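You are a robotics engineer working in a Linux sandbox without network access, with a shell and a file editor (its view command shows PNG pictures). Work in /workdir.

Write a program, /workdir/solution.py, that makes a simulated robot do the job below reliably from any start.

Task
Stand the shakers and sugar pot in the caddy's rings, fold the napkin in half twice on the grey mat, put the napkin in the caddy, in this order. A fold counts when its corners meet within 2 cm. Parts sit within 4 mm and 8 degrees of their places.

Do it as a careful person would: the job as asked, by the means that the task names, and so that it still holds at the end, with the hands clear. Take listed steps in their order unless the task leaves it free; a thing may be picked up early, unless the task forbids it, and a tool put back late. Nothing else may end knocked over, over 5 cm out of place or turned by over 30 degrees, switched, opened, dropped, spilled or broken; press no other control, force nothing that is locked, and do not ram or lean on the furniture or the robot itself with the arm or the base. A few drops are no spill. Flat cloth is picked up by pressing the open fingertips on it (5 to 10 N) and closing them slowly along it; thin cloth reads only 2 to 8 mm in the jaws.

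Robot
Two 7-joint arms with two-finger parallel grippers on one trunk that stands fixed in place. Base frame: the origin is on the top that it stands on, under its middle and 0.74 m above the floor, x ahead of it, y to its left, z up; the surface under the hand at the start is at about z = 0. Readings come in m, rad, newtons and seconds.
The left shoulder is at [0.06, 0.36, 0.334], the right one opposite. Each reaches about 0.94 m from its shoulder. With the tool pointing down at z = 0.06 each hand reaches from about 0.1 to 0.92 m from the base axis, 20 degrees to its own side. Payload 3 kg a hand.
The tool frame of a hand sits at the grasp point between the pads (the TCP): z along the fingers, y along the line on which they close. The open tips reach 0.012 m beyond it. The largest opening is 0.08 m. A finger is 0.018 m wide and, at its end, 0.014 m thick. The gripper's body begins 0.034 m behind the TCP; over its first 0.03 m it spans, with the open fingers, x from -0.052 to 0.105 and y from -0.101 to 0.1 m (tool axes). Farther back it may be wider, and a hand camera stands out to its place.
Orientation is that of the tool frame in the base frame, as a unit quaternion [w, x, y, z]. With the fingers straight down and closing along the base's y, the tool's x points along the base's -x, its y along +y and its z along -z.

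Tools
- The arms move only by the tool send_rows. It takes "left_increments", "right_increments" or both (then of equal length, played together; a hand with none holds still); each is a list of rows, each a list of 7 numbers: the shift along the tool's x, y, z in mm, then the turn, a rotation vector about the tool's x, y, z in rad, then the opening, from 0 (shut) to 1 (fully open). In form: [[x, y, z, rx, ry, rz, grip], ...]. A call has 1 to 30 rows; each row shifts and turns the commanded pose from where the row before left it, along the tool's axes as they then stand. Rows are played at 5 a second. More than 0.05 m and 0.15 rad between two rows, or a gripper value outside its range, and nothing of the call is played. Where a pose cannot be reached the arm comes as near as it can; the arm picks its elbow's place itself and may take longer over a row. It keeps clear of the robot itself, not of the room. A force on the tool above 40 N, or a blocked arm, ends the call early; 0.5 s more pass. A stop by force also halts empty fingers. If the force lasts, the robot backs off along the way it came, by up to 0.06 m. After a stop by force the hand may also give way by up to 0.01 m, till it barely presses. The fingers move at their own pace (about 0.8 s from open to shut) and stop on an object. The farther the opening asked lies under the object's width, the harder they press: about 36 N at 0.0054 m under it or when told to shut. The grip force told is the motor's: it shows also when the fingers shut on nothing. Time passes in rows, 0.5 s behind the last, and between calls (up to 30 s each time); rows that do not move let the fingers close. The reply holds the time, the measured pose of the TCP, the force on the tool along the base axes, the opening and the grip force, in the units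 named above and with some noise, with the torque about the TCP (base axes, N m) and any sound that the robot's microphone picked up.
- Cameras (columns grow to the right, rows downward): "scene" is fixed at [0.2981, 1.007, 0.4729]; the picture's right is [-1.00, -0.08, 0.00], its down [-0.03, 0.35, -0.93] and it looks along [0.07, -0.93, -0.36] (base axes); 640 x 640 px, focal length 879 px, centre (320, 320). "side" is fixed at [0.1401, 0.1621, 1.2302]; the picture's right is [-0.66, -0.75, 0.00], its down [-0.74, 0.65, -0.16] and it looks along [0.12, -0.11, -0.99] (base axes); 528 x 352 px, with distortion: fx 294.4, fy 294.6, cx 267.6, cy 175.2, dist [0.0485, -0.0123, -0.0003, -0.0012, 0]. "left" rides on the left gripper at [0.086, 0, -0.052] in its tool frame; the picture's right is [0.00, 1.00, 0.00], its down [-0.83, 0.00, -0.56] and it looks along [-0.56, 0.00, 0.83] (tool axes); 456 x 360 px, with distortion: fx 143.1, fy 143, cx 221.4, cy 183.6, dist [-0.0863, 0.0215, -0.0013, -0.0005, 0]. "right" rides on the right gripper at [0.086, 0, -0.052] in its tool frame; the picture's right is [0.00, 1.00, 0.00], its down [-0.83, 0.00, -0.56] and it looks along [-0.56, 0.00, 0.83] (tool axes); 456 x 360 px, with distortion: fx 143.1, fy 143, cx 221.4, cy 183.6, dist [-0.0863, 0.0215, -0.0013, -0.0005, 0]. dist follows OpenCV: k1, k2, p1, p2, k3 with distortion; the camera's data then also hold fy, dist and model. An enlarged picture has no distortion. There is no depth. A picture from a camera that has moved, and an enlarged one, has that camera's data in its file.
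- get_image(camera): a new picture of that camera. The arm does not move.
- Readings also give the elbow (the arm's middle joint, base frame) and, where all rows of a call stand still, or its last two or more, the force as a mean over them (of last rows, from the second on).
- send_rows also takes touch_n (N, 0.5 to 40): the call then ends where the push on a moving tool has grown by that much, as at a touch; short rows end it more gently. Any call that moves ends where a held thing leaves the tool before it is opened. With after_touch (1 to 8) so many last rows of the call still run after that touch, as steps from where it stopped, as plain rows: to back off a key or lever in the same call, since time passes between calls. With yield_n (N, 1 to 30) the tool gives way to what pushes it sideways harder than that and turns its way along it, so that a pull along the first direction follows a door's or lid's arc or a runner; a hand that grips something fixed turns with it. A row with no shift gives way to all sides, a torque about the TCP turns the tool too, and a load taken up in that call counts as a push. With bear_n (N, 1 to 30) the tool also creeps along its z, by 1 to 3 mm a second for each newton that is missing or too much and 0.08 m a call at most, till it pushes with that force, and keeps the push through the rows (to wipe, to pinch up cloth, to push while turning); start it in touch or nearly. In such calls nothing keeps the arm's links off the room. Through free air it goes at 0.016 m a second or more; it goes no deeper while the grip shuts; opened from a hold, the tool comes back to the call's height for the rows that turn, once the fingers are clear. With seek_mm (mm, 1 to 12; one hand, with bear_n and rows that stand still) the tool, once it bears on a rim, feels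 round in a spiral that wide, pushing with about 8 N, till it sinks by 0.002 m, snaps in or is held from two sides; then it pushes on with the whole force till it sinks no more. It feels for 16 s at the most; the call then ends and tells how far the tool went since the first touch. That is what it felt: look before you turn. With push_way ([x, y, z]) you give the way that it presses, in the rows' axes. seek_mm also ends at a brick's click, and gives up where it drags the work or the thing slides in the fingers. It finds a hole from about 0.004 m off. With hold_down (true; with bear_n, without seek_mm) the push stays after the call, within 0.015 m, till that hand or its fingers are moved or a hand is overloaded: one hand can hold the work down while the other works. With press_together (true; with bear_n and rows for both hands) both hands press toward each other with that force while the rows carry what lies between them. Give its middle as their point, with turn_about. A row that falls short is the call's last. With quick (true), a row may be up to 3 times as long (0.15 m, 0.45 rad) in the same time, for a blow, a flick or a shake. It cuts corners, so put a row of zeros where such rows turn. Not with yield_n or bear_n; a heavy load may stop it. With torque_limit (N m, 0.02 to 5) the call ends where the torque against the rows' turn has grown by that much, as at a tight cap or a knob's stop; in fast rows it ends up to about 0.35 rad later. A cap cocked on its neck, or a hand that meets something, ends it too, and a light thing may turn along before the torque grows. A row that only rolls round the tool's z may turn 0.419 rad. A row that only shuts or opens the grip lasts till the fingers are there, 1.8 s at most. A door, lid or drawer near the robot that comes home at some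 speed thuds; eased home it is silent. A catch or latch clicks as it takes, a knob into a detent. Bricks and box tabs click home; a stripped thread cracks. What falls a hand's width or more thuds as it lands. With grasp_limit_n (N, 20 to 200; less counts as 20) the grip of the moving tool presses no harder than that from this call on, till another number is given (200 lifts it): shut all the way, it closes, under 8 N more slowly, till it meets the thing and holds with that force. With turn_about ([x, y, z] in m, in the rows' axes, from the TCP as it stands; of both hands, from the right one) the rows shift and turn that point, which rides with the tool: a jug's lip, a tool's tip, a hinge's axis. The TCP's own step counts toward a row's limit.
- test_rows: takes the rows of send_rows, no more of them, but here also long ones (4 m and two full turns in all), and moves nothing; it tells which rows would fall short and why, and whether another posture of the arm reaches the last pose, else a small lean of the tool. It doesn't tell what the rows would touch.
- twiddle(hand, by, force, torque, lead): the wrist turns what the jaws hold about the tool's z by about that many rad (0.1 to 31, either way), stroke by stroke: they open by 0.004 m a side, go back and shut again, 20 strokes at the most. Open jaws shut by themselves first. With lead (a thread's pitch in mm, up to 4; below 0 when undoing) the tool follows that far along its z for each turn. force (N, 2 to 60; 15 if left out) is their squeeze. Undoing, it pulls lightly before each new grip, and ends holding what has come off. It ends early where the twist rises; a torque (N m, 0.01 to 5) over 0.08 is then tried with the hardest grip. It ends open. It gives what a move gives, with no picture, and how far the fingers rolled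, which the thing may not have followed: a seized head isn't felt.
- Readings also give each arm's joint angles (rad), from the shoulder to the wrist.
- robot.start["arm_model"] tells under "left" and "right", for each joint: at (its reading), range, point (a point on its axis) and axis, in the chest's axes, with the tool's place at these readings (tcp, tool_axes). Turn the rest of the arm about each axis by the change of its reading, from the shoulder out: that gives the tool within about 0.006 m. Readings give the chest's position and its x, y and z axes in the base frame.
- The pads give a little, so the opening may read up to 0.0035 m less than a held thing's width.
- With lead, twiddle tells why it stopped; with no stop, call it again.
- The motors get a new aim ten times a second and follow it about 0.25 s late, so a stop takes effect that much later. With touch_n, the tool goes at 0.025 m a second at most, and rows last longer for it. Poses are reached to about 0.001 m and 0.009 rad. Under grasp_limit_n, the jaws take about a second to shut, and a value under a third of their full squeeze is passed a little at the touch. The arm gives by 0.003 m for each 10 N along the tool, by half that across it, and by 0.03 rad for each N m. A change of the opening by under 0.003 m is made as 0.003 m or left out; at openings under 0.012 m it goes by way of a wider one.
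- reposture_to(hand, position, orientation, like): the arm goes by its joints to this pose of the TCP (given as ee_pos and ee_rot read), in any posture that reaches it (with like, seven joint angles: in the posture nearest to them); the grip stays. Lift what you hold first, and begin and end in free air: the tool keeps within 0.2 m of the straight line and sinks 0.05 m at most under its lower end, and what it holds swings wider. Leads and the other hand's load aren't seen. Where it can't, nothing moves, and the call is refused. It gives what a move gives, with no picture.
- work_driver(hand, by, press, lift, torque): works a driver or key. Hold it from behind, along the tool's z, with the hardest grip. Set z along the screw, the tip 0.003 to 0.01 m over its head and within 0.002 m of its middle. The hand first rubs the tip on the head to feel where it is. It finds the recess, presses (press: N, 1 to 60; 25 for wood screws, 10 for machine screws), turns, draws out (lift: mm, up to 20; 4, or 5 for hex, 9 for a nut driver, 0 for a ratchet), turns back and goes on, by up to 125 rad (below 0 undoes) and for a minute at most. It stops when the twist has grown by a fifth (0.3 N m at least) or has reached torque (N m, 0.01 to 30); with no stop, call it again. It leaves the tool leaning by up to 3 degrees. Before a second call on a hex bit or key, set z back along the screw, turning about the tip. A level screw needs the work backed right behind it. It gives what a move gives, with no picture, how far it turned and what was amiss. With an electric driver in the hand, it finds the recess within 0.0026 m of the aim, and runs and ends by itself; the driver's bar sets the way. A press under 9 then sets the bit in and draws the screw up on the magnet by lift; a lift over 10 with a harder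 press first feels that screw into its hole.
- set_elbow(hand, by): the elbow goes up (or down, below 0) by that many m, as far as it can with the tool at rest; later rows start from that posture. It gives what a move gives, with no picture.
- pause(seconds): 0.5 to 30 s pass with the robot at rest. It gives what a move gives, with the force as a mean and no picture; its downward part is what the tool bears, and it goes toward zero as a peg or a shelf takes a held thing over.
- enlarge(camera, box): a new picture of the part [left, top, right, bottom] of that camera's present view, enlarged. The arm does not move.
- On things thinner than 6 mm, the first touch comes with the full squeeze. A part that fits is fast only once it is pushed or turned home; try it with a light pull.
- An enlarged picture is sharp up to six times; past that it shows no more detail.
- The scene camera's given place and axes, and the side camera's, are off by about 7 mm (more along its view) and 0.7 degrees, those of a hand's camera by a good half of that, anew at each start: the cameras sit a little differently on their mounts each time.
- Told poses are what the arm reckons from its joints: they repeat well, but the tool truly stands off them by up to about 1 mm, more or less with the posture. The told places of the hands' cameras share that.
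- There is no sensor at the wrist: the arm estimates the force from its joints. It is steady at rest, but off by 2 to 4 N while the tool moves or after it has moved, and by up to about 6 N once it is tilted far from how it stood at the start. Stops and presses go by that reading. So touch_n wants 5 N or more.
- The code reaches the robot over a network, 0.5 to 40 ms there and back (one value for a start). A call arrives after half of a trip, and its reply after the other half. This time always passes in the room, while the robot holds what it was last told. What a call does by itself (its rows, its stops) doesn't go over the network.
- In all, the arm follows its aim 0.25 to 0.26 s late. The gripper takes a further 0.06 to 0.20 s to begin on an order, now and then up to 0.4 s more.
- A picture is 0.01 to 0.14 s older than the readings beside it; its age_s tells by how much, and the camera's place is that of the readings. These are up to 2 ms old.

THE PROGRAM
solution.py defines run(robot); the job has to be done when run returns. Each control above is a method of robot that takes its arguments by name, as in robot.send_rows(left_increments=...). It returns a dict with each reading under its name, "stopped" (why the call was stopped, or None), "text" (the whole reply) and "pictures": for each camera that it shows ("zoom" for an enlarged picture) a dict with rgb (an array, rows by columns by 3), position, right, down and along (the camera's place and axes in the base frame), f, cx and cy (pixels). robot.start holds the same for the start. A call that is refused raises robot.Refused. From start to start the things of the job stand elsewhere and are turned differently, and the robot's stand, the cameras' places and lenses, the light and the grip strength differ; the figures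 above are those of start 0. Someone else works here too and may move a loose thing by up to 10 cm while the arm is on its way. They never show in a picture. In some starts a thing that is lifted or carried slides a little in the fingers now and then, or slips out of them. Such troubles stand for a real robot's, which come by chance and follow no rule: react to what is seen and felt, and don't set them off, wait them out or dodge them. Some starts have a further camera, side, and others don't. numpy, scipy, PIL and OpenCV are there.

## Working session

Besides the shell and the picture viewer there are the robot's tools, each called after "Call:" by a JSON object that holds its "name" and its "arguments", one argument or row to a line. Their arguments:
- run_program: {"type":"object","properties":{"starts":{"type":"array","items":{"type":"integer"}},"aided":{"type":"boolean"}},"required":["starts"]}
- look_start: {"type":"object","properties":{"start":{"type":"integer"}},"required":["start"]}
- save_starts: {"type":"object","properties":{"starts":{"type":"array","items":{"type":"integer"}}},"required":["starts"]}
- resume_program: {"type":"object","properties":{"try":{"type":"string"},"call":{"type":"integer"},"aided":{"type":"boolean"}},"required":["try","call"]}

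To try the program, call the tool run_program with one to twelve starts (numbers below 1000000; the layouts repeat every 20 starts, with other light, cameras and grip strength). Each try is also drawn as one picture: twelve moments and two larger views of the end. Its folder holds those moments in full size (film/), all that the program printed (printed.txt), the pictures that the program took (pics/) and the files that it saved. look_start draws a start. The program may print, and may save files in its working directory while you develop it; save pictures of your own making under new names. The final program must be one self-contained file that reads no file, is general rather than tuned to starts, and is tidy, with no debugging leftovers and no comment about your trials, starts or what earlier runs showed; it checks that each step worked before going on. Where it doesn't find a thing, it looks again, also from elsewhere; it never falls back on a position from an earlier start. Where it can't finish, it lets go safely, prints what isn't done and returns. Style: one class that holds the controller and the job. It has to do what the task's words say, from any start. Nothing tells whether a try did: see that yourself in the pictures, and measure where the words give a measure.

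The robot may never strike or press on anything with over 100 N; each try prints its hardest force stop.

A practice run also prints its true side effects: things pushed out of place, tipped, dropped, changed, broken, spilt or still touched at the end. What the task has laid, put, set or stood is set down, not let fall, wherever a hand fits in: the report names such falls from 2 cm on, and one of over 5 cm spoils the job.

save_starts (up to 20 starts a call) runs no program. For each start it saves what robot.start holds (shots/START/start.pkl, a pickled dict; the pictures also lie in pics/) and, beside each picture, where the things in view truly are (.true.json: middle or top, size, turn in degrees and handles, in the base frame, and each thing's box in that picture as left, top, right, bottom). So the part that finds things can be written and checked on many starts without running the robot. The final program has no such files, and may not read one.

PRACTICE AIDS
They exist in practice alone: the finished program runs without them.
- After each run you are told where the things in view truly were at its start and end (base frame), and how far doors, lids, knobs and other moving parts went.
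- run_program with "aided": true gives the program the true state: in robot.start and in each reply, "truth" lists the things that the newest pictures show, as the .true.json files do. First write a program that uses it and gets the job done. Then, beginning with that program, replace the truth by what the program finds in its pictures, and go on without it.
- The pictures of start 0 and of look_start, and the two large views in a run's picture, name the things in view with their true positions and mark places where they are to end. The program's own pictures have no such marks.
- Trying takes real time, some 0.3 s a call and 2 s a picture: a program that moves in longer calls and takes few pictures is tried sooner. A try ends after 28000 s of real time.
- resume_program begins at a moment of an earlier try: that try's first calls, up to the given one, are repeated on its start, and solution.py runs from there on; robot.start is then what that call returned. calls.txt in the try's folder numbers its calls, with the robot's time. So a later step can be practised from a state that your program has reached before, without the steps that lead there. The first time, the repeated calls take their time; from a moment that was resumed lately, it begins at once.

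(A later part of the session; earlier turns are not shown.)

```bash
cd /workdir; cat src/40_napkin.py src/45_hand.py src/60_ctrl.py
```

```text
# ---------------------------------------------------------------- the napkin

def cloth_mask(view):
    """The pixels that have the napkin's yellow."""
    tint = tints(view, 0.7)
    return (tint[..., 1] > 0.42) & (tint[..., 0] < 0.1 + 0.2 * tint[..., 1])


def hide_caddy(view, mask, caddy):
    """A mask without the pixels that the caddy's rings and walls cover, or their mirror image in its floor."""
    mask, side = np.uint8(mask), 2 * TRAY_HALF + 0.006
    boxes = [(*in_frame(caddy, (-0.145, 0.0)), caddy[2], 0.072, 0.212)]
    boxes += [(*caddy[:2] + (TRAY_HALF - TRAY_WALL / 2) * direction(angle), angle, TRAY_WALL + 0.006, side)
              for angle in caddy[2] + np.arange(4) * np.pi / 2]
    for box in boxes:
        corners = np.concatenate([at(rectangle(box), z) for z in (2 * CADDY_FLOOR - CADDY_TOP, CADDY_TOP)])
        cv2.fillConvexPoly(mask, cv2.convexHull(np.int32(project(view, corners).round().clip(-5000, 5000))), 0)
    return mask > 0


def outline_of(view, mask, z):
    """The rim of the largest patch of a mask, laid on a level plane: anticlockwise, a point to the millimetre."""
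    patch = largest_blob(opened(closed(mask, 1), 1))
    if patch.sum() < 300:
        return None
    fine = cv2.resize(cv2.GaussianBlur(np.float32(patch), (0, 0), 0.7), None, fx=2, fy=2) > 0.5
    rim = max(cv2.findContours(np.uint8(fine), cv2.RETR_EXTERNAL, cv2.CHAIN_APPROX_NONE)[0], key=len)[:, 0]
    rim = on_plane(view, ndimage.gaussian_filter1d(rim / 2 - 0.25, 1.5, axis=0, mode="wrap"), z)
    rim = rim if cv2.contourArea(np.float32(rim), True) > 0 else rim[::-1]
    along = np.r_[0.0, np.cumsum(np.linalg.norm(np.diff(rim, axis=0), axis=1))]
    return np.stack([np.interp(np.arange(0, along[-1], 0.001), along, axis) for axis in rim.T], 1)


def area_of(outline):
    return cv2.contourArea(np.float32(outline))


def corners_of(outline):
    """The outline's sharp points and blunt extremes, each with its inward direction and how like a corner it is."""
    def bend(span):
        ahead, behind = np.roll(outline, -span, 0) - outline, outline - np.roll(outline, span, 0)
        return wrap(np.arctan2(*ahead.T[::-1]) - np.arctan2(*behind.T[::-1]))

    def leg(index, way):
        points = outline[(index + way * np.arange(4, 26)) % len(outline)]
        return points.mean(0), unit(points[-6:].mean(0) - points[:6].mean(0))

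    sharpness = bend(10) + bend(24)
    hull = cv2.convexHull(np.float32(outline))
    corners = []
    for index in np.flatnonzero((sharpness == ndimage.maximum_filter1d(sharpness, 50, mode="wrap")) & (sharpness > 1.3)):
        (a, ahead), (b, behind) = leg(index, 1), leg(index, -1)
        angle = np.arccos(np.clip(ahead @ behind, -1, 1))
        inward, point = unit(ahead + behind), outline[index]
        blunt = 0.01
        if 0.6 < angle < 2.4:
            meet = a + np.linalg.solve(np.array([ahead, -behind]).T, b - a)[0] * ahead
            blunt = length(meet - point)
            point = meet if blunt < 0.004 else point
        sunk = max(0.0, cv2.pointPolygonTest(hull, tuple(point), True))
        flaws = np.array([(angle - np.pi / 2) / 0.6, (bend(45)[index] - np.pi / 2) / 0.9, blunt / 0.006, sunk / 0.02])
        if flaws @ flaws < 2.0:
            corners.append(Corner(point, inward, np.exp(-flaws @ flaws), index))
    for outward in direction(bounding_box(outline)[2] + np.array([1, 3, 5, 7]) * np.pi / 4):
        index = np.argmax(outline @ outward)
        if all(length(corner.point - outline[index]) > 0.035 for corner in corners):
            corners.append(Corner(outline[index], -outward, 0.0, index))
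    return corners


def corner_toward(outline, outward):
    """Where the edges meet at the corner that lies farthest in a direction, whatever the tip itself does."""
    tip = np.argmax(outline @ outward)
    legs = [outline[(tip + way * np.arange(14, 60)) % len(outline)] for way in (1, -1)]
    ways = [unit(leg[-15:].mean(0) - leg[:15].mean(0)) for leg in legs]
    if abs(ways[0] @ ways[1]) > 0.6:
        return outline[tip]
    reach = np.linalg.solve(np.array([ways[0], -ways[1]]).T, legs[1].mean(0) - legs[0].mean(0))[0]
    return legs[0].mean(0) + reach * ways[0]


def quadrangle(outline):
    """The corners of a folded napkin: near right, far right, far left, near left."""
    angle = bounding_box(outline)[2]
    return np.array([corner_toward(outline, direction(angle + k * np.pi / 4)) for k in (-3, -1, 1, 3)])


def sides_of(points):
    return np.linalg.norm(np.roll(points, -1, 0) - points, axis=1)


def is_folded(outline, folds):
    """Whether an outline is that of the napkin folded in half once or twice, with its corners together."""
    corners = quadrangle(outline)
    excess = sides_of(corners) - NAPKIN * np.array([1 / folds, 0.5] * 2)
    print("shape", folds, (corners * 1000).round().astype(int).tolist(), (excess * 1000).round(), round(area_of(outline) / area_of(corners), 3))
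    return -0.03 < excess.min() and excess.max() < 0.025 and abs(area_of(outline) / area_of(corners) - 1) < 0.1


def edge_grips(ends, side, flap=0.0):
    """Grips for the left and right hand at the ends of an edge, facing to its left (side 1) or right (-1).

    On a short edge the hands stand back to back.
    """
    along = unit(ends[1] - ends[0])
    inward = side * left_of(along)
    if length(ends[1] - ends[0]) > 0.25:
        margins, rotations = [MARGIN] * 2, [pointing_down(heading(along))] * 2
    else:
        margins, rotations = SHORT_MARGINS, [pointing_down(heading(back * along), BACK_TO_BACK) for back in (1, -1)]
    return {hand: Grip(end + way * margin * along + flap * inward, inward, rotation, flap)
            for hand, end, way, margin, rotation in zip(HANDS, ends, (1, -1), margins, rotations)}


def deepened(grip, by):
    return grip._replace(place=grip.place + by * grip.inward, flap=grip.flap + by)


def astride(grip, layers=1, part=1.0, z=0.0):
    """The waypoint with the inner fingertip pressed on the cloth, and the outer one on the mat a part of its way off."""
    opening, askew = part * (grip.flap + RUN_UP), abs(grip.rotation.apply([0.007, 0.0, 0.0])[2])
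    return (at(grip.place - opening / 2 * grip.inward, PRESS_HEIGHT + 0.0004 * layers + askew + z),
            leaning(grip.rotation, 0.02 * layers, -grip.inward), opening)


# ---------------------------------------------------------------- the hand's room

def hand_points(opening):
    """Points on the fingers, body, camera and wrist, in the tool frame."""
    def block(xs, ys, zs):
        return np.stack(np.meshgrid(xs, ys, zs), -1).reshape(-1, 3)

    across = np.linspace(-0.101, 0.101, 15)
    parts = [block((-0.009, 0.009), np.outer((-1, 1), (opening / 2, opening / 2 + thick)).ravel(), z)
             for z, thick in ((0.012, 0.014), (-0.011, 0.02), (-0.034, 0.028))]
    parts += [block((-0.02, 0.0, 0.02), across, -0.034), block((-0.032, 0.032), across, (-0.05, -0.08, -0.11)),
              block(-0.052, (-0.02, 0.02), (-0.05, -0.085)),
              block((0.05, 0.07, 0.088, 0.105), (-0.015, 0.015), (-0.047, -0.066))]
    parts += [circle(np.zeros(2), 0.05, z, 10)[0] for z in (-0.12, -0.17, -0.22, -0.27)]
    return np.concatenate(parts)


def clearance(points, posts, fence):
    """Least distance of some points from upright posts (x, y, radius, bottom, top) and from the plane x = fence."""
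    posts = np.asarray(posts, float)[:, None]
    beside = np.linalg.norm(points[:, :2] - posts[..., :2], axis=2) - posts[..., 2]
    above = np.maximum(points[:, 2] - posts[..., 4], posts[..., 3] - points[:, 2])
    return min(np.maximum(beside, above).min(), fence - points[:, 0].max())


def swept(points, poses):
    """Where points of the tool frame pass on the way through poses (position, rotation)."""
    passed = []
    for (a, first), (b, second) in zip(poses, poses[1:]):
        swing = (first.inv() * second).as_rotvec()
        for part in np.linspace(0, 1, 2 + int(length(b - a) / 0.015 + length(swing) / 0.15)):
            passed.append(a + part * (b - a) + (first * Rotation.from_rotvec(part * swing)).apply(points))
    return np.concatenate(passed)


def backed_off(position, rotation, distance=0.1):
    return position - rotation.apply(distance * UP)


def yaw_of(rotation):
    return heading(rotation.apply([-1.0, 0.0, 0.0]))


class CaddyJob:
    """The controller of the two arms and their cameras, and the steps of the job."""

    def __init__(self, robot):
        self.robot = robot
        self.reading = start = robot.start
        self.opening = {hand: FULL_OPENING for hand in HANDS}
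        self.shoulder = {hand: np.add(start["arm_model"][hand]["point"][0], start["chest position"]) for hand in HANDS}
        self.lens = {hand: (start["pictures"][hand], *self.pose(hand)) for hand in HANDS}
        self.mount = {hand: np.zeros(6) for hand in HANDS}
        self.mat = self.caddy = self.napkin = None
        self.loose, self.held = [], []
        self.filled = set()
        self.folds = 0
        self.tried = []

    # ------------------------------------------------------------ moving

    def position(self, hand):
        return np.array(self.reading[hand + "_ee_pos"])

    def rotation(self, hand):
        return Rotation.from_quat(np.roll(self.reading[hand + "_ee_rot"], -1))

    def width(self, hand):
        return self.reading[hand + "_grip_width"]

    def bearing(self, hand, place):
        """The direction in which a place lies from the hand's shoulder."""
        return heading(place[:2] - self.shoulder[hand][:2])

    def wrist_turn(self, hand, place, yaw):
        """How far the wrist is turned from the middle of its range with the hand's back facing yaw."""
        return wrap(yaw - self.bearing(hand, place) - WRIST_MIDDLE[hand])

    def reaches(self, hand, position, rotation):
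        """A quick estimate of whether the arm can take a pose."""
        wrist = backed_off(position, rotation, 0.207) - self.shoulder[hand]
        turn = self.wrist_turn(hand, position, yaw_of(rotation))
        apart = length((position - self.shoulder[OTHER[hand]])[:2])
        return length(wrist) < 0.79 and length(wrist[:2]) > 0.33 and abs(turn) < WRIST_RANGE and apart > 0.26

    def rows_for(self, paths, step, turn):
        """Rows that take hands together through waypoints (position, rotation, opening), and where each row ends.

        None keeps a part of a waypoint as it was.
        """
        now = {hand: (*self.pose(hand), self.opening[hand]) for hand in paths}
        rows, places = ({hand: [] for hand in paths} for _ in range(2))
        for leg in zip(*paths.values()):
            goal = {hand: [old if new is None else new for old, new in zip(now[hand], (*point, None, None))]
                    for hand, point in zip(paths, leg)}
            shift = {hand: goal[hand][0] - now[hand][0] for hand in paths}
            swing = {hand: (now[hand][1].inv() * goal[hand][1]).as_rotvec() for hand in paths}
            count = int(np.ceil(max(max(length(shift[hand]) / step, length(swing[hand]) / turn, 1) for hand in paths)))
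            for hand in paths:
                for k, opening in enumerate(np.linspace(now[hand][2], goal[hand][2], count + 1)[1:]):
                    rotation = now[hand][1] * Rotation.from_rotvec(swing[hand] * k / count)
                    rows[hand].append([*rotation.inv().apply(shift[hand]) * 1000 / count, *swing[hand] / count,
                                       np.clip(opening / FULL_OPENING, 0, 1)])
                    places[hand].append(now[hand][0] + shift[hand] * (k + 1) / count)
            now = goal
        return {hand: np.array(rows[hand]) for hand in paths}, places

    def move(self, paths, step=0.045, turn=0.14, **options):
        """Play waypoints. Returns whether an asked-for touch ended the move; any other stop is an error."""
        rows, places = self.rows_for(paths, step, turn)
        for first in range(0, len(next(iter(rows.values()))), 30):
            part = {hand: rows[hand][first:first + 30] for hand in paths}
            self.reading = self.robot.send_rows(**{hand + "_increments": part[hand].tolist() for hand in paths},
                                                **options)
            self.opening.update({hand: part[hand][-1, 6] * FULL_OPENING for hand in paths})
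            stopped = self.reading["stopped"]
            if stopped and ("as was asked" in stopped or "seek_mm" in options):
                return True
            if stopped:
                raise RuntimeError(stopped)
            if any(length(self.position(hand) - places[hand][first:first + 30][-1]) > 0.012 for hand in paths):
                raise RuntimeError("an arm fell short of its aim")
        return False

    def route(self, hand, start, end, height):
        """Poses from one to another: up to a height, across with the wrist turning inside its range, and down."""
        shoulder = self.shoulder[hand]
        first, last = (at(position, max(position[2], height)) for position, _ in (start, end))
        yaws = [self.bearing(hand, position) + WRIST_MIDDLE[hand] + self.wrist_turn(hand, position, yaw_of(rotation))
                for position, rotation in (start, end)]
        leans = [Rotation.from_euler("z", -yaw) * rotation for yaw, (_, rotation) in zip(yaws, (start, end))]
        halfway = Rotation.from_euler("z", np.mean(yaws)) * Rotation.concatenate(leans).mean()
        middle = (first + last) / 2 - shoulder
        middle[:2] *= max(1.0, min(0.42, *(length((p - shoulder)[:2]) for p in (first, last))) / length(middle[:2]))
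        return [(first, start[1]), (shoulder + middle, halfway), (last, end[1]), end]

    def pose(self, hand):
        return self.position(hand), self.rotation(hand)

    def travel(self, hand, position, rotation, opening=None, height=CLEAR_HEIGHT, step=0.045):
        up, across, *down = self.route(hand, self.pose(hand), (position, rotation), height)
        self.move({hand: [up, (*across, opening), *down]}, step)

    def lower(self, hand, height, force=6):
        """Go straight down toward a height until the tool or its load touches; whether it did."""
        return self.move({hand: [(at(self.position(hand), height),)]}, touch_n=force)

    def feasible(self, paths):
        rows, _ = self.rows_for(paths, 0.2, 0.6)
        reply = self.robot.test_rows(**{hand + "_increments": rows[hand].tolist() for hand in paths})
        return "fall short" not in reply["text"]

    def set_opening(self, openings, **options):
        self.move({hand: [(None, None, opening)] * 3 for hand, opening in openings.items()}, **options)

    def attempt(self, step, *arguments, **options):
        """Run a step; whether it went through without trouble."""
        try:
            step(*arguments, **options)
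        except (RuntimeError, self.robot.Refused) as trouble:
            print(f"Trouble: {trouble}")
            return False
        return True

    def settle_at(self, hand, position, rotation, opening):
        """Go to a pose in free air and see to it that the elbow stands upright there."""
        there = (length(self.position(hand) - position) < 0.02
                 or self.attempt(self.travel, hand, position, rotation, opening))
        if not there or np.abs(self.reading[hand + "_joint angles"])[[2, 4]].max() > 0.3:
            turn = self.wrist_turn(hand, position, yaw_of(rotation)) + WRIST_MIDDLE[hand]
            mirror = -1.0 if hand == "left" else 1.0
            self.reading = self.robot.reposture_to(
                hand=hand, position=position.tolist(), orientation=np.roll(rotation.as_quat(), 1).tolist(),
                like=[mirror * self.bearing(hand, position), 0.0, 0.0, 2.4, 0.0, 0.9, -mirror * turn])

    def park(self, hand):
        """Take a hand out of the other's way."""
        outward = 0.6 if hand == "left" else -0.6
        self.settle_at(hand, at(self.shoulder[hand][:2] + 0.38 * direction(outward), 0.3), pointing_down(outward),
                       FULL_OPENING)

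    # ------------------------------------------------------------ looking

    def look(self, hand, centre, half, top=0.0):
        """An enlarged view, by a hand's camera, of the box round a place on the table."""
        picture, position, rotation = self.lens[hand]
        points = np.array([at(centre[:2] + half * np.array([x, y]), z)
                           for x in (-1, 0, 1) for y in (-1, 0, 1) for z in (0.0, top)])
        as_at_start = position + (rotation * self.rotation(hand).inv()).apply(points - self.position(hand))
        lens = make_view(picture)
        rays = np.clip((project(lens, as_at_start) - lens["centre"]) / lens["f"], -2, 2)
        square = (rays ** 2).sum(1, keepdims=True)
        pixels = lens["centre"] + lens["f"] * rays * (1 + picture["dist"][0] * square + picture["dist"][1] * square ** 2)
        size = np.array(picture["rgb"].shape[1::-1])
        low = np.clip(pixels.min(0), 0, size - 40)
        box = np.r_[low, np.clip(pixels.max(0), low + 40, size)]
        zoom = self.robot.enlarge(camera=hand, box=box.astype(int).tolist())["pictures"]["zoom"]
        return make_view(zoom, self.mount[hand])

    def look_from_above(self, hand, centre, half, shift=(0.05, 0.0), yaw=0.0, pitch=0.3, top=0.0):
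        self.travel(hand, at(centre[:2] + np.array(shift), 0.33), pointing_down(yaw, pitch), FULL_OPENING)
        return self.look(hand, centre, half, top)

    def find_workplace(self):
        """Find the mat, and learn from its edges how the hands' cameras sit on their mounts."""
        self.park("left")
        for centre in ((0.4, -0.25), (0.4, -0.05), (0.4, -0.45), (0.35, 0.1)):
            mat = find_mat(self.look_from_above("right", np.array(centre), 0.45))
            if mat is not None:
                break
        else:
            raise RuntimeError("the mat wasn't found")
        pictures = []
        for hand, shift, yaw, pitch in (("right", (0.1, -0.11), 0.0, 0.45), ("right", (0.1, 0.13), 0.0, 0.35),
                                        ("right", (0.05, 0.08), np.pi / 2, 0.45), ("left", (0.02, 0.23), 0.0, 0.3),
                                        ("left", (0.02, 0.13), -np.pi / 2, 0.3)):
            if hand == "left":
                self.park("right")
            view = self.look_from_above(hand, mat, mat[3:] / 2 + 0.05, shift, yaw, pitch)
            pictures.append((hand, view["picture"]))
        self.mat, self.mount, share = fit_mounts(pictures, mat)
        if share < 0.4:
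            raise RuntimeError("the mat's edges weren't seen clearly")
        self.park("left")
```

```bash
cd /workdir; python3 ks.py 069; for s in 3 9 16 5; do echo == $s; awk '/K seen1/{f=1} f' runs/069_start$s/log.txt | grep -v "   pic\|KEEP" | head -14 | cut -c1-260; done
```

```text
069_start1   n2 [39 82s]  an arm fell short of its aim
069_start2   n3 (  0  20  3) ( -4 -17  9) |(  5  21  3)( 31 -15  6)( 16   4 14) 44/44 |(  1  20 -1)( -4 -24 10)(  2   3 -2) 44/45 [87 184s]  stopped in row 12 (right hand): the force on the tool passed its limi [88 185s]  stopped in row 3 (right hand): the force on the tool passed its limit [89 186s]  stopped in row 3 (right hand): the force on the tool passed its limit
069_start3   n4 ( -1   3  4) (  0 -16  0) |( -1  -1 -1)( -3  -2  8)( 95 143 22) 175/175 |( -8  -5 -6)( 19  -2  7)(-101 -74  0) 139/140 [102 223s]  stopped in row 15 (right hand): the force on the tool passed its limi [116 256s]  bad fold
069_start5   n3 ( -3   4  1) ( -3 -11 13) |( -4   7  3)( -1  -2  0)(  3   6 16)  9/18 |( -6   9 11)(216  59  9)(242  78 -5) 257/257 [89 188s]  stopped in row 12 (right hand): the force on the tool passed its limi [90 189s]  stopped in row 4 (right hand): the force on the tool passed its limit
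069_start7   n4 ( -2   1  2) ( -6   5  1) |(-14   3  3)( -4   5 13)( 21   7 23) 35/40 |(172  40-25)(196  41-38)(186  38-38) 200/203 [103 231s]  stopped in row 16 (right hand): the force on the tool passed its limi [104 232s]  stopped in row 3 (right hand): the force on the tool passed its limit [105 233s]  stopped in row 1 (right hand): the force on the tool passed its limit
069_start9   n5 ( -3  -4  1) ( -6 -15 11) |(  0  -6  2)(-15  25  7)(181 191 -5) 267/267 [114 248s]  bad fold
069_start13  n5 [80 166s]  an arm fell short of its aim
069_start16  n3 ( -1  -9  2) (  1  -5  6) |(  0 -10  0)( 12  -3  7)(177 166 21) 249/250 [86 177s]  bad fold
== 3
[83 177s] K seen1 [[558, -285, 5], [226, -255, 5], [227, -258, 1], [558, -269, 5]] open 0.5 top 0.015 gaps [333, 331, 16, 5, 332, 332]
[83 177s] shape 1 [[227, -260], [559, -284], [576, -122], [230, -95]] [-2. -5. 12. -2.] 0.984
[85 187s] press [(np.float64(0.0156), 4.2, 0.574), (np.float64(0.0151), 5.7, 0.253)]
[86 188s] pinch [(array([ 0.5433, -0.1326,  0.0256]), 0.0036), (array([ 0.53  , -0.2533,  0.026 ]), 0.0022)]
[87 188s] K held [[529, -275, 16], [231, -251, 5], [232, -254, 1], [535, -249, 13]] open 0.47 top 0.029 gaps [299, 303, 27, 5, 298, 304]
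[89 193s] free left [ 414. -114.] [(array([ 392., -124.]), np.float64(0.23))]
[90 193s] free right [ 397. -278.] [(array([ 421., -278.]), np.float64(0.87))]
[90 193s] K mid [[530, -277, 103], [419, -274, 5], [418, -275, 1], [583, -142, 42]] open 0.3 top 0.116 gaps [148, 216, 157, 4, 151, 214]
[93 196s] K laid [[449, -276, 15], [418, -275, 5], [416, -276, 1], [534, -151, 29]] open 0.27 top 0.03 gaps [33, 174, 152, 5, 36, 171]
[99 211s] K seen2 [[411, -282, 10], [414, -280, 2], [413, -281, 1], [509, -137, 24]] open 0.27 top 0.028 gaps [9, 175, 176, 2, 9, 173]
[99 211s] tray [ 0.4783 -0.1814  0.2424  0.173   0.1705] 0.4044838219942855 0.24713977437304452
[99 211s] shape 2 [[415, -284], [580, -244], [540, -81], [374, -122]] [ 2.  0.  4. -1.] 0.972
[102 223s] STOP [([-1.0, 0.0, 1.0], [0.426, -0.253, 0.015], 0.0191, [-0.87, 0.65, 0.77, 2.61, -1.35, 0.26, -0.7])]
[102 223s]    >> attempt stopped in row 15 (right hand): the force on the tool passed its limit at 40 N (the readings are from after the stop); the commanded pose is now the measured one
== 9
[98 214s] K seen1 [[243, -256, 7], [246, -252, 6], [571, -274, 14], [577, -259, 3]] open 0.51 top 0.017 gaps [5, 20, 334, 326, 329, 331]
[98 214s] shape 1 [[244, -256], [574, -271], [600, -106], [249, -89]] [-5.  0. 16. -0.] 0.979
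[100 224s] press [(np.float64(0.016), 5.5, 0.611), (np.float64(0.0149), 7.1, 0.298)]
[101 225s] pinch [(array([ 0.5661, -0.1161,  0.0264]), 0.0018), (array([ 0.5468, -0.24  ,  0.0255]), 0.009)]
[102 225s] K held [[245, -253, 7], [248, -249, 6], [559, -260, 21], [549, -247, 10]] open 0.48 top 0.031 gaps [5, 20, 304, 312, 314, 301]
[104 230s] free left [ 418. -115.] [(array([ 402., -115.]), np.float64(0.32))]
[105 230s] free right [ 392. -279.] [(array([ 404., -267.]), np.float64(0.87))]
[105 230s] K mid [[401, -267, 7], [404, -263, 6], [540, -263, 103], [650, -97, 6]] open 0.33 top 0.116 gaps [5, 222, 301, 167, 169, 297]
[108 233s] K laid [[397, -269, 8], [399, -264, 6], [446, -267, 18], [612, -86, 2]] open 0.32 top 0.037 gaps [6, 246, 282, 49, 50, 278]
[114 248s] K seen2 [[397, -270, 8], [397, -264, 6], [382, -239, 13], [578, -73, 1]] open 0.31 top 0.028 gaps [6, 257, 268, 30, 35, 263]
[114 248s] tray [ 0.4806 -0.17   -0.0343  0.1932  0.2052] 0.3952171968258741 0.30754449721135185
[114 248s] shape 2 [[403, -270], [536, -264], [581, -73], [404, -72]] [-34.  29.  10.  31.] 1.145
[114 248s] Trouble: bad fold
[114 248s] Traceback (most recent call last):
== 16
[70 143s] K seen1 [[248, -266, 8], [249, -257, 6], [584, -239, 12], [583, -234, 6]] open 0.51 top 0.018 gaps [9, 8, 337, 336, 337, 335]
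[70 143s] shape 1 [[247, -265], [591, -246], [596, -76], [239, -100]] [ 9.  3. 22. -2.] 0.947
[72 152s] press [(np.float64(0.0153), 4.2, 0.522), (np.float64(0.0153), 11.4, 0.398)]
[73 153s] pinch [(array([ 0.5639, -0.0896,  0.0254]), 0.0016), (array([ 0.5595, -0.2179,  0.0262]), 0.0018)]
[74 153s] K held [[253, -266, 9], [254, -257, 7], [559, -229, 26], [580, -231, 8]] open 0.49 top 0.026 gaps [9, 28, 329, 307, 309, 327]
[76 158s] free left [ 403. -105.] [(array([ 375., -111.]), np.float64(0.56))]
[77 158s] free right [ 398. -270.] [(array([ 393., -264.]), np.float64(0.62))]
[77 158s] K mid [[392, -264, 8], [393, -255, 6], [530, -230, 111], [606, -83, 6]] open 0.33 top 0.112 gaps [9, 196, 280, 174, 176, 274]
[80 162s] K laid [[387, -266, 4], [386, -255, 7], [419, -249, 24], [570, -90, 19]] open 0.28 top 0.033 gaps [11, 219, 254, 38, 41, 247]
[86 177s] K seen2 [[385, -266, 6], [385, -256, 6], [397, -259, 13], [562, -90, 27]] open 0.29 top 0.028 gaps [10, 237, 250, 14, 16, 244]
[86 177s] tray [ 0.4792 -0.172   0.0671  0.2029  0.1751] 0.3906334399914501 0.2817324894323065
[86 177s] shape 2 [[383, -268], [549, -253], [570, -85], [378, -100]] [-1.  2. 25.  1.] 1.053
[86 177s] Trouble: bad fold
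[86 177s] Traceback (most recent call last):
== 5
[70 143s] K seen1 [[249, -256, 12], [246, -252, 13], [575, -250, 14], [578, -239, 1]] open 0.51 top 0.016 gaps [5, 17, 330, 329, 326, 332]
[70 143s] shape 1 [[242, -257], [580, -245], [601, -89], [248, -93]] [ 4. -9. 18. -3.] 1.004
[72 153s] press [(np.float64(0.0149), 8.4, 0.572), (np.float64(0.0147), 6.2, 0.323)]
[73 154s] pinch [(array([ 0.5674, -0.0992,  0.0259]), 0.0019), (array([ 0.5517, -0.2138,  0.0261]), 0.0047)]
[74 154s] K held [[254, -251, 12], [251, -247, 13], [557, -232, 32], [552, -234, 11]] open 0.47 top 0.032 gaps [5, 22, 298, 307, 304, 301]
[76 160s] free left [ 412. -114.] [(array([ 401., -123.]), np.float64(0.49))]
[77 160s] free right [ 390. -277.] [(array([ 400., -270.]), np.float64(0.72))]
[77 160s] K mid [[405, -272, 12], [403, -269, 13], [535, -231, 119], [532, -232, 95]] open 0.3 top 0.119 gaps [4, 24, 157, 174, 173, 157]
[80 163s] K laid [[399, -273, 8], [396, -266, 11], [432, -267, 35], [433, -267, 10]] open 0.25 top 0.035 gaps [8, 25, 35, 43, 43, 37]
[86 179s] K seen2 [[393, -274, 1], [389, -267, 4], [392, -276, 1], [396, -268, 17]] open 0.28 top 0.035 gaps [9, 18, 17, 10, 2, 15]
[86 179s] tray [ 0.4603 -0.1904  0.1082  0.175   0.184 ] 0.40637277076959116 0.2570929944744025
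[86 179s] shape 2 [[395, -285], [558, -273], [527, -95], [366, -133]] [ -4.  13.  -2. -13.] 1.052
[88 185s]    >> pinch right hand out of reach, approached as far as the arm can: row 1
[89 188s] STOP [([-1.0, -1.0, 3.0], [0.396, -0.257, 0.015], 0.042, [-0.74, 0.55, 0.64, 2.68, -1.38, 0.14, -0.56])]
```

```bash
cd /workdir; for s in 1 13; do echo == $s; grep -v "   pic" runs/069_start$s/log.txt | tail -22 | cut -c1-220; done; cat ks.py | head -30; cat pv.py nv.py | head -70
```

```text
== 1
                                        ~~~~~~~~~~~~~~~~^^
  File "solution.py", line 1355, in serve_napkin
    self.fold_once(outline)
    ~~~~~~~~~~~~~~^^^^^^^^^
  File "solution.py", line 1304, in fold_once
    self.lay_out(span)
    ~~~~~~~~~~~~^^^^^^
  File "solution.py", line 1251, in lay_out
    self.drop_edge(edge_grips(self.tried, -1), LAYER)
    ~~~~~~~~~~~~~~^^^^^^^^^^^^^^^^^^^^^^^^^^^^^^^^^^^
  File "solution.py", line 1140, in drop_edge
    self.carry(grips, SET_DOWN, floor)
    ~~~~~~~~~~^^^^^^^^^^^^^^^^^^^^^^^^
  File "solution.py", line 1134, in carry
    self.move({hand: [(at(grip.place + inward * grip.inward, TIP_HEIGHT + floor + z), grip.rotation, *opening)
    ~~~~~~~~~^^^^^^^^^^^^^^^^^^^^^^^^^^^^^^^^^^^^^^^^^^^^^^^^^^^^^^^^^^^^^^^^^^^^^^^^^^^^^^^^^^^^^^^^^^^^^^^^^
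                      for inward, z, *opening in stations] for hand, grip in grips.items()}, step)
                      ^^^^^^^^^^^^^^^^^^^^^^^^^^^^^^^^^^^^^^^^^^^^^^^^^^^^^^^^^^^^^^^^^^^^^^^^^^^^
  File "solution.py", line 680, in move
    raise RuntimeError("an arm fell short of its aim")
RuntimeError: an arm fell short of its aim

== 13
    ~~~~~~~~~~~~~~^^^^^^^^^
  File "solution.py", line 1303, in fold_once
    if not (clean and (self.fold_hanging(span) or self.fold_hanging(span))):
                       ~~~~~~~~~~~~~~~~~^^^^^^
  File "solution.py", line 1274, in fold_hanging
    self.swing([(self.lane(far - back, ahead), z, span, lean) for back, ahead, z, lean in
    ~~~~~~~~~~^^^^^^^^^^^^^^^^^^^^^^^^^^^^^^^^^^^^^^^^^^^^^^^^^^^^^^^^^^^^^^^^^^^^^^^^^^^
                ((0.215, 0.407, 0.36, 0.5), (0.0, 0.407, 0.355, 0.5), (0.025, 0.4, 0.315, 0.5),
                ^^^^^^^^^^^^^^^^^^^^^^^^^^^^^^^^^^^^^^^^^^^^^^^^^^^^^^^^^^^^^^^^^^^^^^^^^^^^^^^
                 (0.115, 0.38, 0.28, 0.45), (0.275, 0.38, 0.2, 0.2), (0.305, 0.38, 0.115, 0.0),
                 ^^^^^^^^^^^^^^^^^^^^^^^^^^^^^^^^^^^^^^^^^^^^^^^^^^^^^^^^^^^^^^^^^^^^^^^^^^^^^^
                 (0.26, 0.38, 0.125, 0.0), (0.205, 0.38, 0.11, 0.0))], 0.026)
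                 ^^^^^^^^^^^^^^^^^^^^^^^^^^^^^^^^^^^^^^^^^^^^^^^^^^^^^^^^^^^^
  File "solution.py", line 1225, in swing
    self.move({hand: [pose(side, *station) for station in stations] for hand, side in zip(HANDS, (-1, 1))},
    ~~~~~~~~~^^^^^^^^^^^^^^^^^^^^^^^^^^^^^^^^^^^^^^^^^^^^^^^^^^^^^^^^^^^^^^^^^^^^^^^^^^^^^^^^^^^^^^^^^^^^^^
              *arguments, **options)
              ^^^^^^^^^^^^^^^^^^^^^^
  File "solution.py", line 680, in move
    raise RuntimeError("an arm fell short of its aim")
RuntimeError: an arm fell short of its aim

# ks.py run-prefix... : corner offsets (mm) from the lowest corner at each stage
import sys,glob,re,ast,numpy as np
for pre in sys.argv[1:]:
    for d in sorted(glob.glob(f'/workdir/runs/{pre}*'),key=lambda d:(d[:17],int(d.split('start')[1]))):
        L=open(d+'/log.txt').read().split('\n'); out=[]; S={}
        for l in L:
            m=re.search(r'K (seen\d) (\[\[.*\]\])',l)
            if m: S.setdefault(m.group(1),[]).append(np.array(ast.literal_eval(m.group(2))))
        f=lambda v:'(%3d%4d%3d)'%tuple(v)
        s='%-12s n%d'%(d[14:],len(S.get('seen0',[])))
        for K in S.get('seen1',[])[-1:]:
            o=np.argsort(K[:,0]); g=[]
            for a,b in (o[:2],o[2:]):
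                if K[a,2]<K[b,2]: a,b=b,a
                g.append(K[a]-K[b]); 
                s+=' '+f(K[a]-K[b])
            order=[o[:2][np.argmin(K[o[:2],2])],o[:2][np.argmax(K[o[:2],2])],o[2:][np.argmax(K[o[2:],2])],o[2:][np.argmin(K[o[2:],2])]]
            if len(set(order))<4: order=list(o)
            for K2 in S.get('seen2',[])[-2:]:
                D=K2[:,None]-K2[None]
                s+=' |'+''.join(f(K2[i]-K2[order[0]]) for i in order[1:])+' %2d/%2d'%(np.linalg.norm(D[...,:2],axis=2).max(),np.linalg.norm(D,axis=2).max())
        tr=[l for l in L if 'Trouble' in l]
        print(s, ' '.join(t.split('Trouble:')[0]+t.split('Trouble:')[1][:70] for t in tr[:3]))
from lib import *
# pv.py cols size run n n n ... (raw pictures; run may be repeated)
cols,size=int(sys.argv[1]),int(sys.argv[2]); ims=[]
for a in sys.argv[3:]:
    if 'start' in a: run=a; continue
    for n in (pics(run,a) if not a.isdigit() else [int(a)]):
        im=np.uint8(P(run,n)['rgb']); s=size/max(im.shape[:2]); im=cv2.resize(im,None,fx=s,fy=s,interpolation=cv2.INTER_AREA)
        cv2.putText(im,run[9:]+':%d'%n,(3,12),0,.45,(255,255,255)); ims.append(im)
save(ims,cols)
from lib import *
# nv.py cols cell run...: overview pictures of the napkin
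cols,cell=int(sys.argv[1]),float(sys.argv[2]); ims=[]
for run in sys.argv[3:]:
    row=[]
    for n in pics(run,'look_from'):
        v=P(run,n); p=v['picture']
        if p['caddy'] is None or 'see_nap' not in p.get('by','see_nap'): continue
        m=p['mat']; row.append(show_nap(v,m[:2]+[-0.27,-0.28],m[:2]+[0.28,0.4],cell,label=run[9:]+':%d'%n))
    row=row[-cols:]; ims+=row+[row[0]*0]*(cols-len(row))
save(ims,cols)
```

```bash
cd /workdir; cat f1.py f2.py; python3 f1.py 069; python3 f2.py 069; python3 ks.py 063 | cut -c1-120; cat lib.py | head -60
```

```text
# f1.py runs: fold-1 details, per end: look1 err, look2 err (vs true bottom at the time), bottom drift, top-target
import sys,glob,re,ast,numpy as np
K=lambda l:np.array(ast.literal_eval(re.search(r'(\[\[.*\]\]) open',l).group(1)))
for pre in sys.argv[1:]:
  for d in sorted(glob.glob(f'/workdir/runs/{pre}*')):
    L=open(d+'/log.txt').read().split('\n')
    e=[i for i,l in enumerate(L) if 'K seen1' in l]
    if not e: continue
    e=e[0]; b=max(i for i in range(e) if '] span' in L[i]); S=L[b:e+1]
    mids=[K(l) for l in S if 'K mid' in l][-2:]; fin=K(S[-1]); again=[K(l) for l in S if 'K again' in l]
    for k,h in enumerate(('left','right')):
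        looks=[re.findall(r'array\(\[ *(-?\d+)\.?, *(-?\d+)\.?\]\)',l) for l in S if 'free '+h in l][-2:]
        idx=np.argsort(mids[0][:,0])[2*k:2*k+2]; bot,top=idx[np.argsort(mids[0][idx,2])]
        f=lambda v:'('+' '.join('%3d'%x for x in v)+')'
        out=[f(np.array(lk[0],int)-m[bot,:2])+'z%-2d'%m[bot,2] if lk else '   --none-- ' for lk,m in zip(looks,mids)]
        print(d[14:].ljust(12),h[0],*out,'drift',f(mids[-1][bot,:2]-mids[0][bot,:2]),f(fin[bot,:2]-mids[-1][bot,:2]),'again z%d'%again[0][top,2] if again else '','back z%d'%mids[-1][top,2],'top-bot',f(fin[top]-fin[bot]),'z',fin[top,2])
# f2.py runs: true flap/margin of the fold-1 pinch, and corner height in the jaws when laid
import sys,glob,re,ast,numpy as np
K=lambda l:np.array(ast.literal_eval(re.search(r'(\[\[.*\]\]) open',l).group(1)))
for pre in sys.argv[1:]:
  for d in sorted(glob.glob(f'/workdir/runs/{pre}*')):
    L=open(d+'/log.txt').read().split('\n')
    e=[i for i,l in enumerate(L) if 'K seen1' in l]
    if not e: continue
    e=e[0]; b=max(i for i in range(e) if 'K seen0' in L[i]); S=L[b:e+1]; K0=K(S[0])
    pl=[l for l in S if '] pinch' in l]; P=np.array([[float(x) for x in m.split(',')] for m in re.findall(r'array\(\[(.*?)\]\)',pl[0])])*1000
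    ag=[K(l) for l in S if 'K again' in l]; laid=[K(l) for l in S if 'K laid' in l]
    idx=[np.argmin(np.linalg.norm(K0[:,:2]-p[:2],axis=1)) for p in P]; a=(K0[idx[1]]-K0[idx[0]])[:2]; n=np.linalg.norm(a); a=a/n
    print(d[14:].ljust(12),len(pl),'side %d'%n,*['| flap %2d margin %2d z0 %2d laid %2d again %2d'%((p-K0[i])[:2]@[a[1],-a[0]],abs((p-K0[i])[:2]@a),K0[i,2],laid[0][i,2] if laid else 0,ag[0][i,2] if ag else 0) for p,i in zip(P,idx)])
069_start16  l (  0  -1)z8  (  1  -3)z8  drift (  1 -12) ( -2  -5) again z16 back z27 top-bot (  1   9  -2) z 6
069_start16  r ( -1  -6)z12 (  6  -7)z12 drift (  1   4) ( -1  -4) again z13 back z23 top-bot (  1  -5   6) z 12
069_start2   l ( -2   3)z1  ( -7   9)z1  drift (  1 -14) ( -1  -3) again z19 back z28 top-bot (  0  20   3) z 4
069_start2   r (  2  -3)z12 (  5  -4)z12 drift (  2   3) (  0   0) again z2 back z3 top-bot (  4  17  -9) z 3
069_start3   l (  1  -3)z6  (  2  -3)z6  drift ( -6 -10) ( -1  -1) again z15 back z26 top-bot ( -1   3   4) z 5
069_start3   r (  2 -11)z18 ( 12 -12)z16 drift ( -4 -17) (  2 -21) again z26 back z38 top-bot (  0 -16   0) z 5
069_start5   l (  2  -5)z13 (  3  -7)z13 drift (  0 -11) (  0  -3) again z19 back z29 top-bot ( -3   4   1) z 13
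069_start5   r (  7 -12)z26 (  8  -5)z13 drift (  9 -20) (  2  -3) again z28 back z39 top-bot ( -3 -11  13) z 14
069_start7   l (  0  -6)z12 (  2  -7)z12 drift (  0  -2) (  0  -2) again z14 back z25 top-bot ( -2   1   2) z 11
069_start7   r ( -3   0)z5  ( -4   0)z5  drift (  1  -5) (  1   0) again z16 back z27 top-bot ( -6   5   1) z 5
069_start9   l (  0  -4)z11 (  2  -4)z10 drift ( -4  -6) (  0  -2) again z15 back z25 top-bot (  3   4  -1) z 6
069_start9   r (  2   0)z13 (  0   0)z9  drift ( -4 -16) (  2  -4) again z42 back z53 top-bot ( -6 -15  11) z 14
069_start16  1 side 329 | flap 29 margin 17 z0  1 laid  8 again 16 | flap 28 margin 18 z0  1 laid 11 again 13
069_start2   1 side 324 | flap 29 margin 16 z0  1 laid  9 again 19 | flap 27 margin 15 z0  8 laid 20 again  2
069_start3   1 side 335 | flap 27 margin 21 z0  1 laid  8 again 15 | flap 30 margin 19 z0  4 laid 21 again 26
069_start5   1 side 330 | flap 29 margin 17 z0  1 laid  9 again 19 | flap 29 margin 16 z0  3 laid 23 again 28
069_start7   1 side 337 | flap 31 margin 19 z0  1 laid  9 again 14 | flap 32 margin 14 z0  1 laid  9 again 16
069_start9   1 side 310 | flap 24 margin 23 z0  2 laid  9 again 15 | flap 23 margin 24 z0  1 laid 11 again 42
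063_start1   n3 ( -4  16  6) (  1   6  1) |( -5  15  5)( 20  -5  4)( 41  -7  4) 50/51 |(  9  15-15)(  9  -1 -5)(-100 147
063_start2   n3 ( -5  -4  2) ( -4  -5 15) |( -3  -6  1)(  5 -19  3)(127 132 15) 194/194 |(-15  -4  5)(135-131-13)( 81  1
063_start3   n3 ( -3  -3  0) (  2  -2  7) |(  3   4  1)( 85  16 19)( 29 -11 15) 86/88 |( 11   6  3)(-68 106 -7)( 19 -10 
063_start5   n4 ( -3   2  0) (  4 -12  1) |(  2  -2  1)( 32   5 12)( 48 -11 29) 49/57 |(-147 140-25)(  0  -9-12)(-21 -24
063_start7   n3 ( -2  20  9) ( -2  -2  1) |( -1  20  8)(139 140 25)( 26  -9  6) 197/198 |( 21  26 -3)(-75 134-21)( 24  -
063_start9   n3 (  1  -9  1) (  0 -10  3) |(  0  -8 -1)( 13 -12  8)(154 124 14) 202/203 |(-27  15 13)(132-146-14)( 51   
063_start13  n2 [35 77s]  an arm fell short of its aim
063_start16  n2 [34 66s]  stopped in row 12 (left hand): the force on the tool passed its limit [37 73s]  an arm fell sh
import glob,pickle,time,sys,json
for f in sorted(glob.glob('/workdir/src/[0-4]*.py')): exec(compile(open(f).read(),f,'exec'))
np.set_printoptions(precision=2,suppress=True,linewidth=200)
M18=pickle.load(open('/workdir/mounts018.pkl','rb'))
def V18(s,n):
    d=f'runs/018_start{s}'; p=pickle.load(open(f'/workdir/{d}/{n}.pkl','rb')); return make_view(p,M18[d][p['hand']])
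def top(v,lo,hi,cell,z=0.0): return np.uint8(np.nan_to_num(sample(v['rgb'],project(v,at(floor_grid(lo,hi,cell),z)))))
def save(ims,cols,name='/workdir/v/m.png'):
    h=max(i.shape[0] for i in ims); w=max(i.shape[1] for i in ims)
    T=[np.pad(i if i.ndim==3 else np.dstack([i]*3),((0,h-i.shape[0]),(0,w-i.shape[1]),(0,0))) for i in ims]
    while len(T)%cols: T.append(T[0]*0)
    cv2.imwrite(name,np.uint8(np.vstack([np.hstack(T[r:r+cols]) for r in range(0,len(T),cols)]))[...,::-1])
def P(run,n):
    p=pickle.load(open(f'/workdir/runs/{run}/p{n:03d}.pkl','rb')); return make_view(p,p['mount'])
def pics(run,tag=''):
    import re
    return [int(re.match(r'\[(\d+)',l).group(1)) for l in open(f'/workdir/runs/{run}/log.txt') if '   pic ' in l and tag in l]
def show_nap(v,lo,hi,cell=0.0012,z=0.002,hide=True,label=''):
    m=cloth_mask(v)
    if hide and v['picture'].get('caddy') is not None: m=hide_caddy(v,m,v['picture']['caddy'])
    o=outline_of(v,m,z); im=top(v,lo,hi,cell,z).copy()
    px=lambda p:(int(round((p[1]-lo[1])/cell)),int(round((p[0]-lo[0])/cell)))
    if o is not None:
        for p in o[::4]: cv2.circle(im,px(p),0,(255,0,0),-1)
        for c in corners_of(o):
            cv2.line(im,px(c.point),px(c.point+0.02*c.inward),(0,0,255),1); cv2.putText(im,'%d'%(100*c.merit),px(c.point-0.012*c.inward+[0.005,-0.01]),0,.4,(0,255,255))
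        label+=' %.2f'%(area_of(o)/NAPKIN**2)
    for t in v['picture'].get('truth') or []:
        if t['name']=='napkin':
            for k in t['own_corners']: cv2.circle(im,px(k),2,(255,0,255),-1)
    cv2.putText(im,label,(3,12),0,.45,(255,255,255)); return im
```

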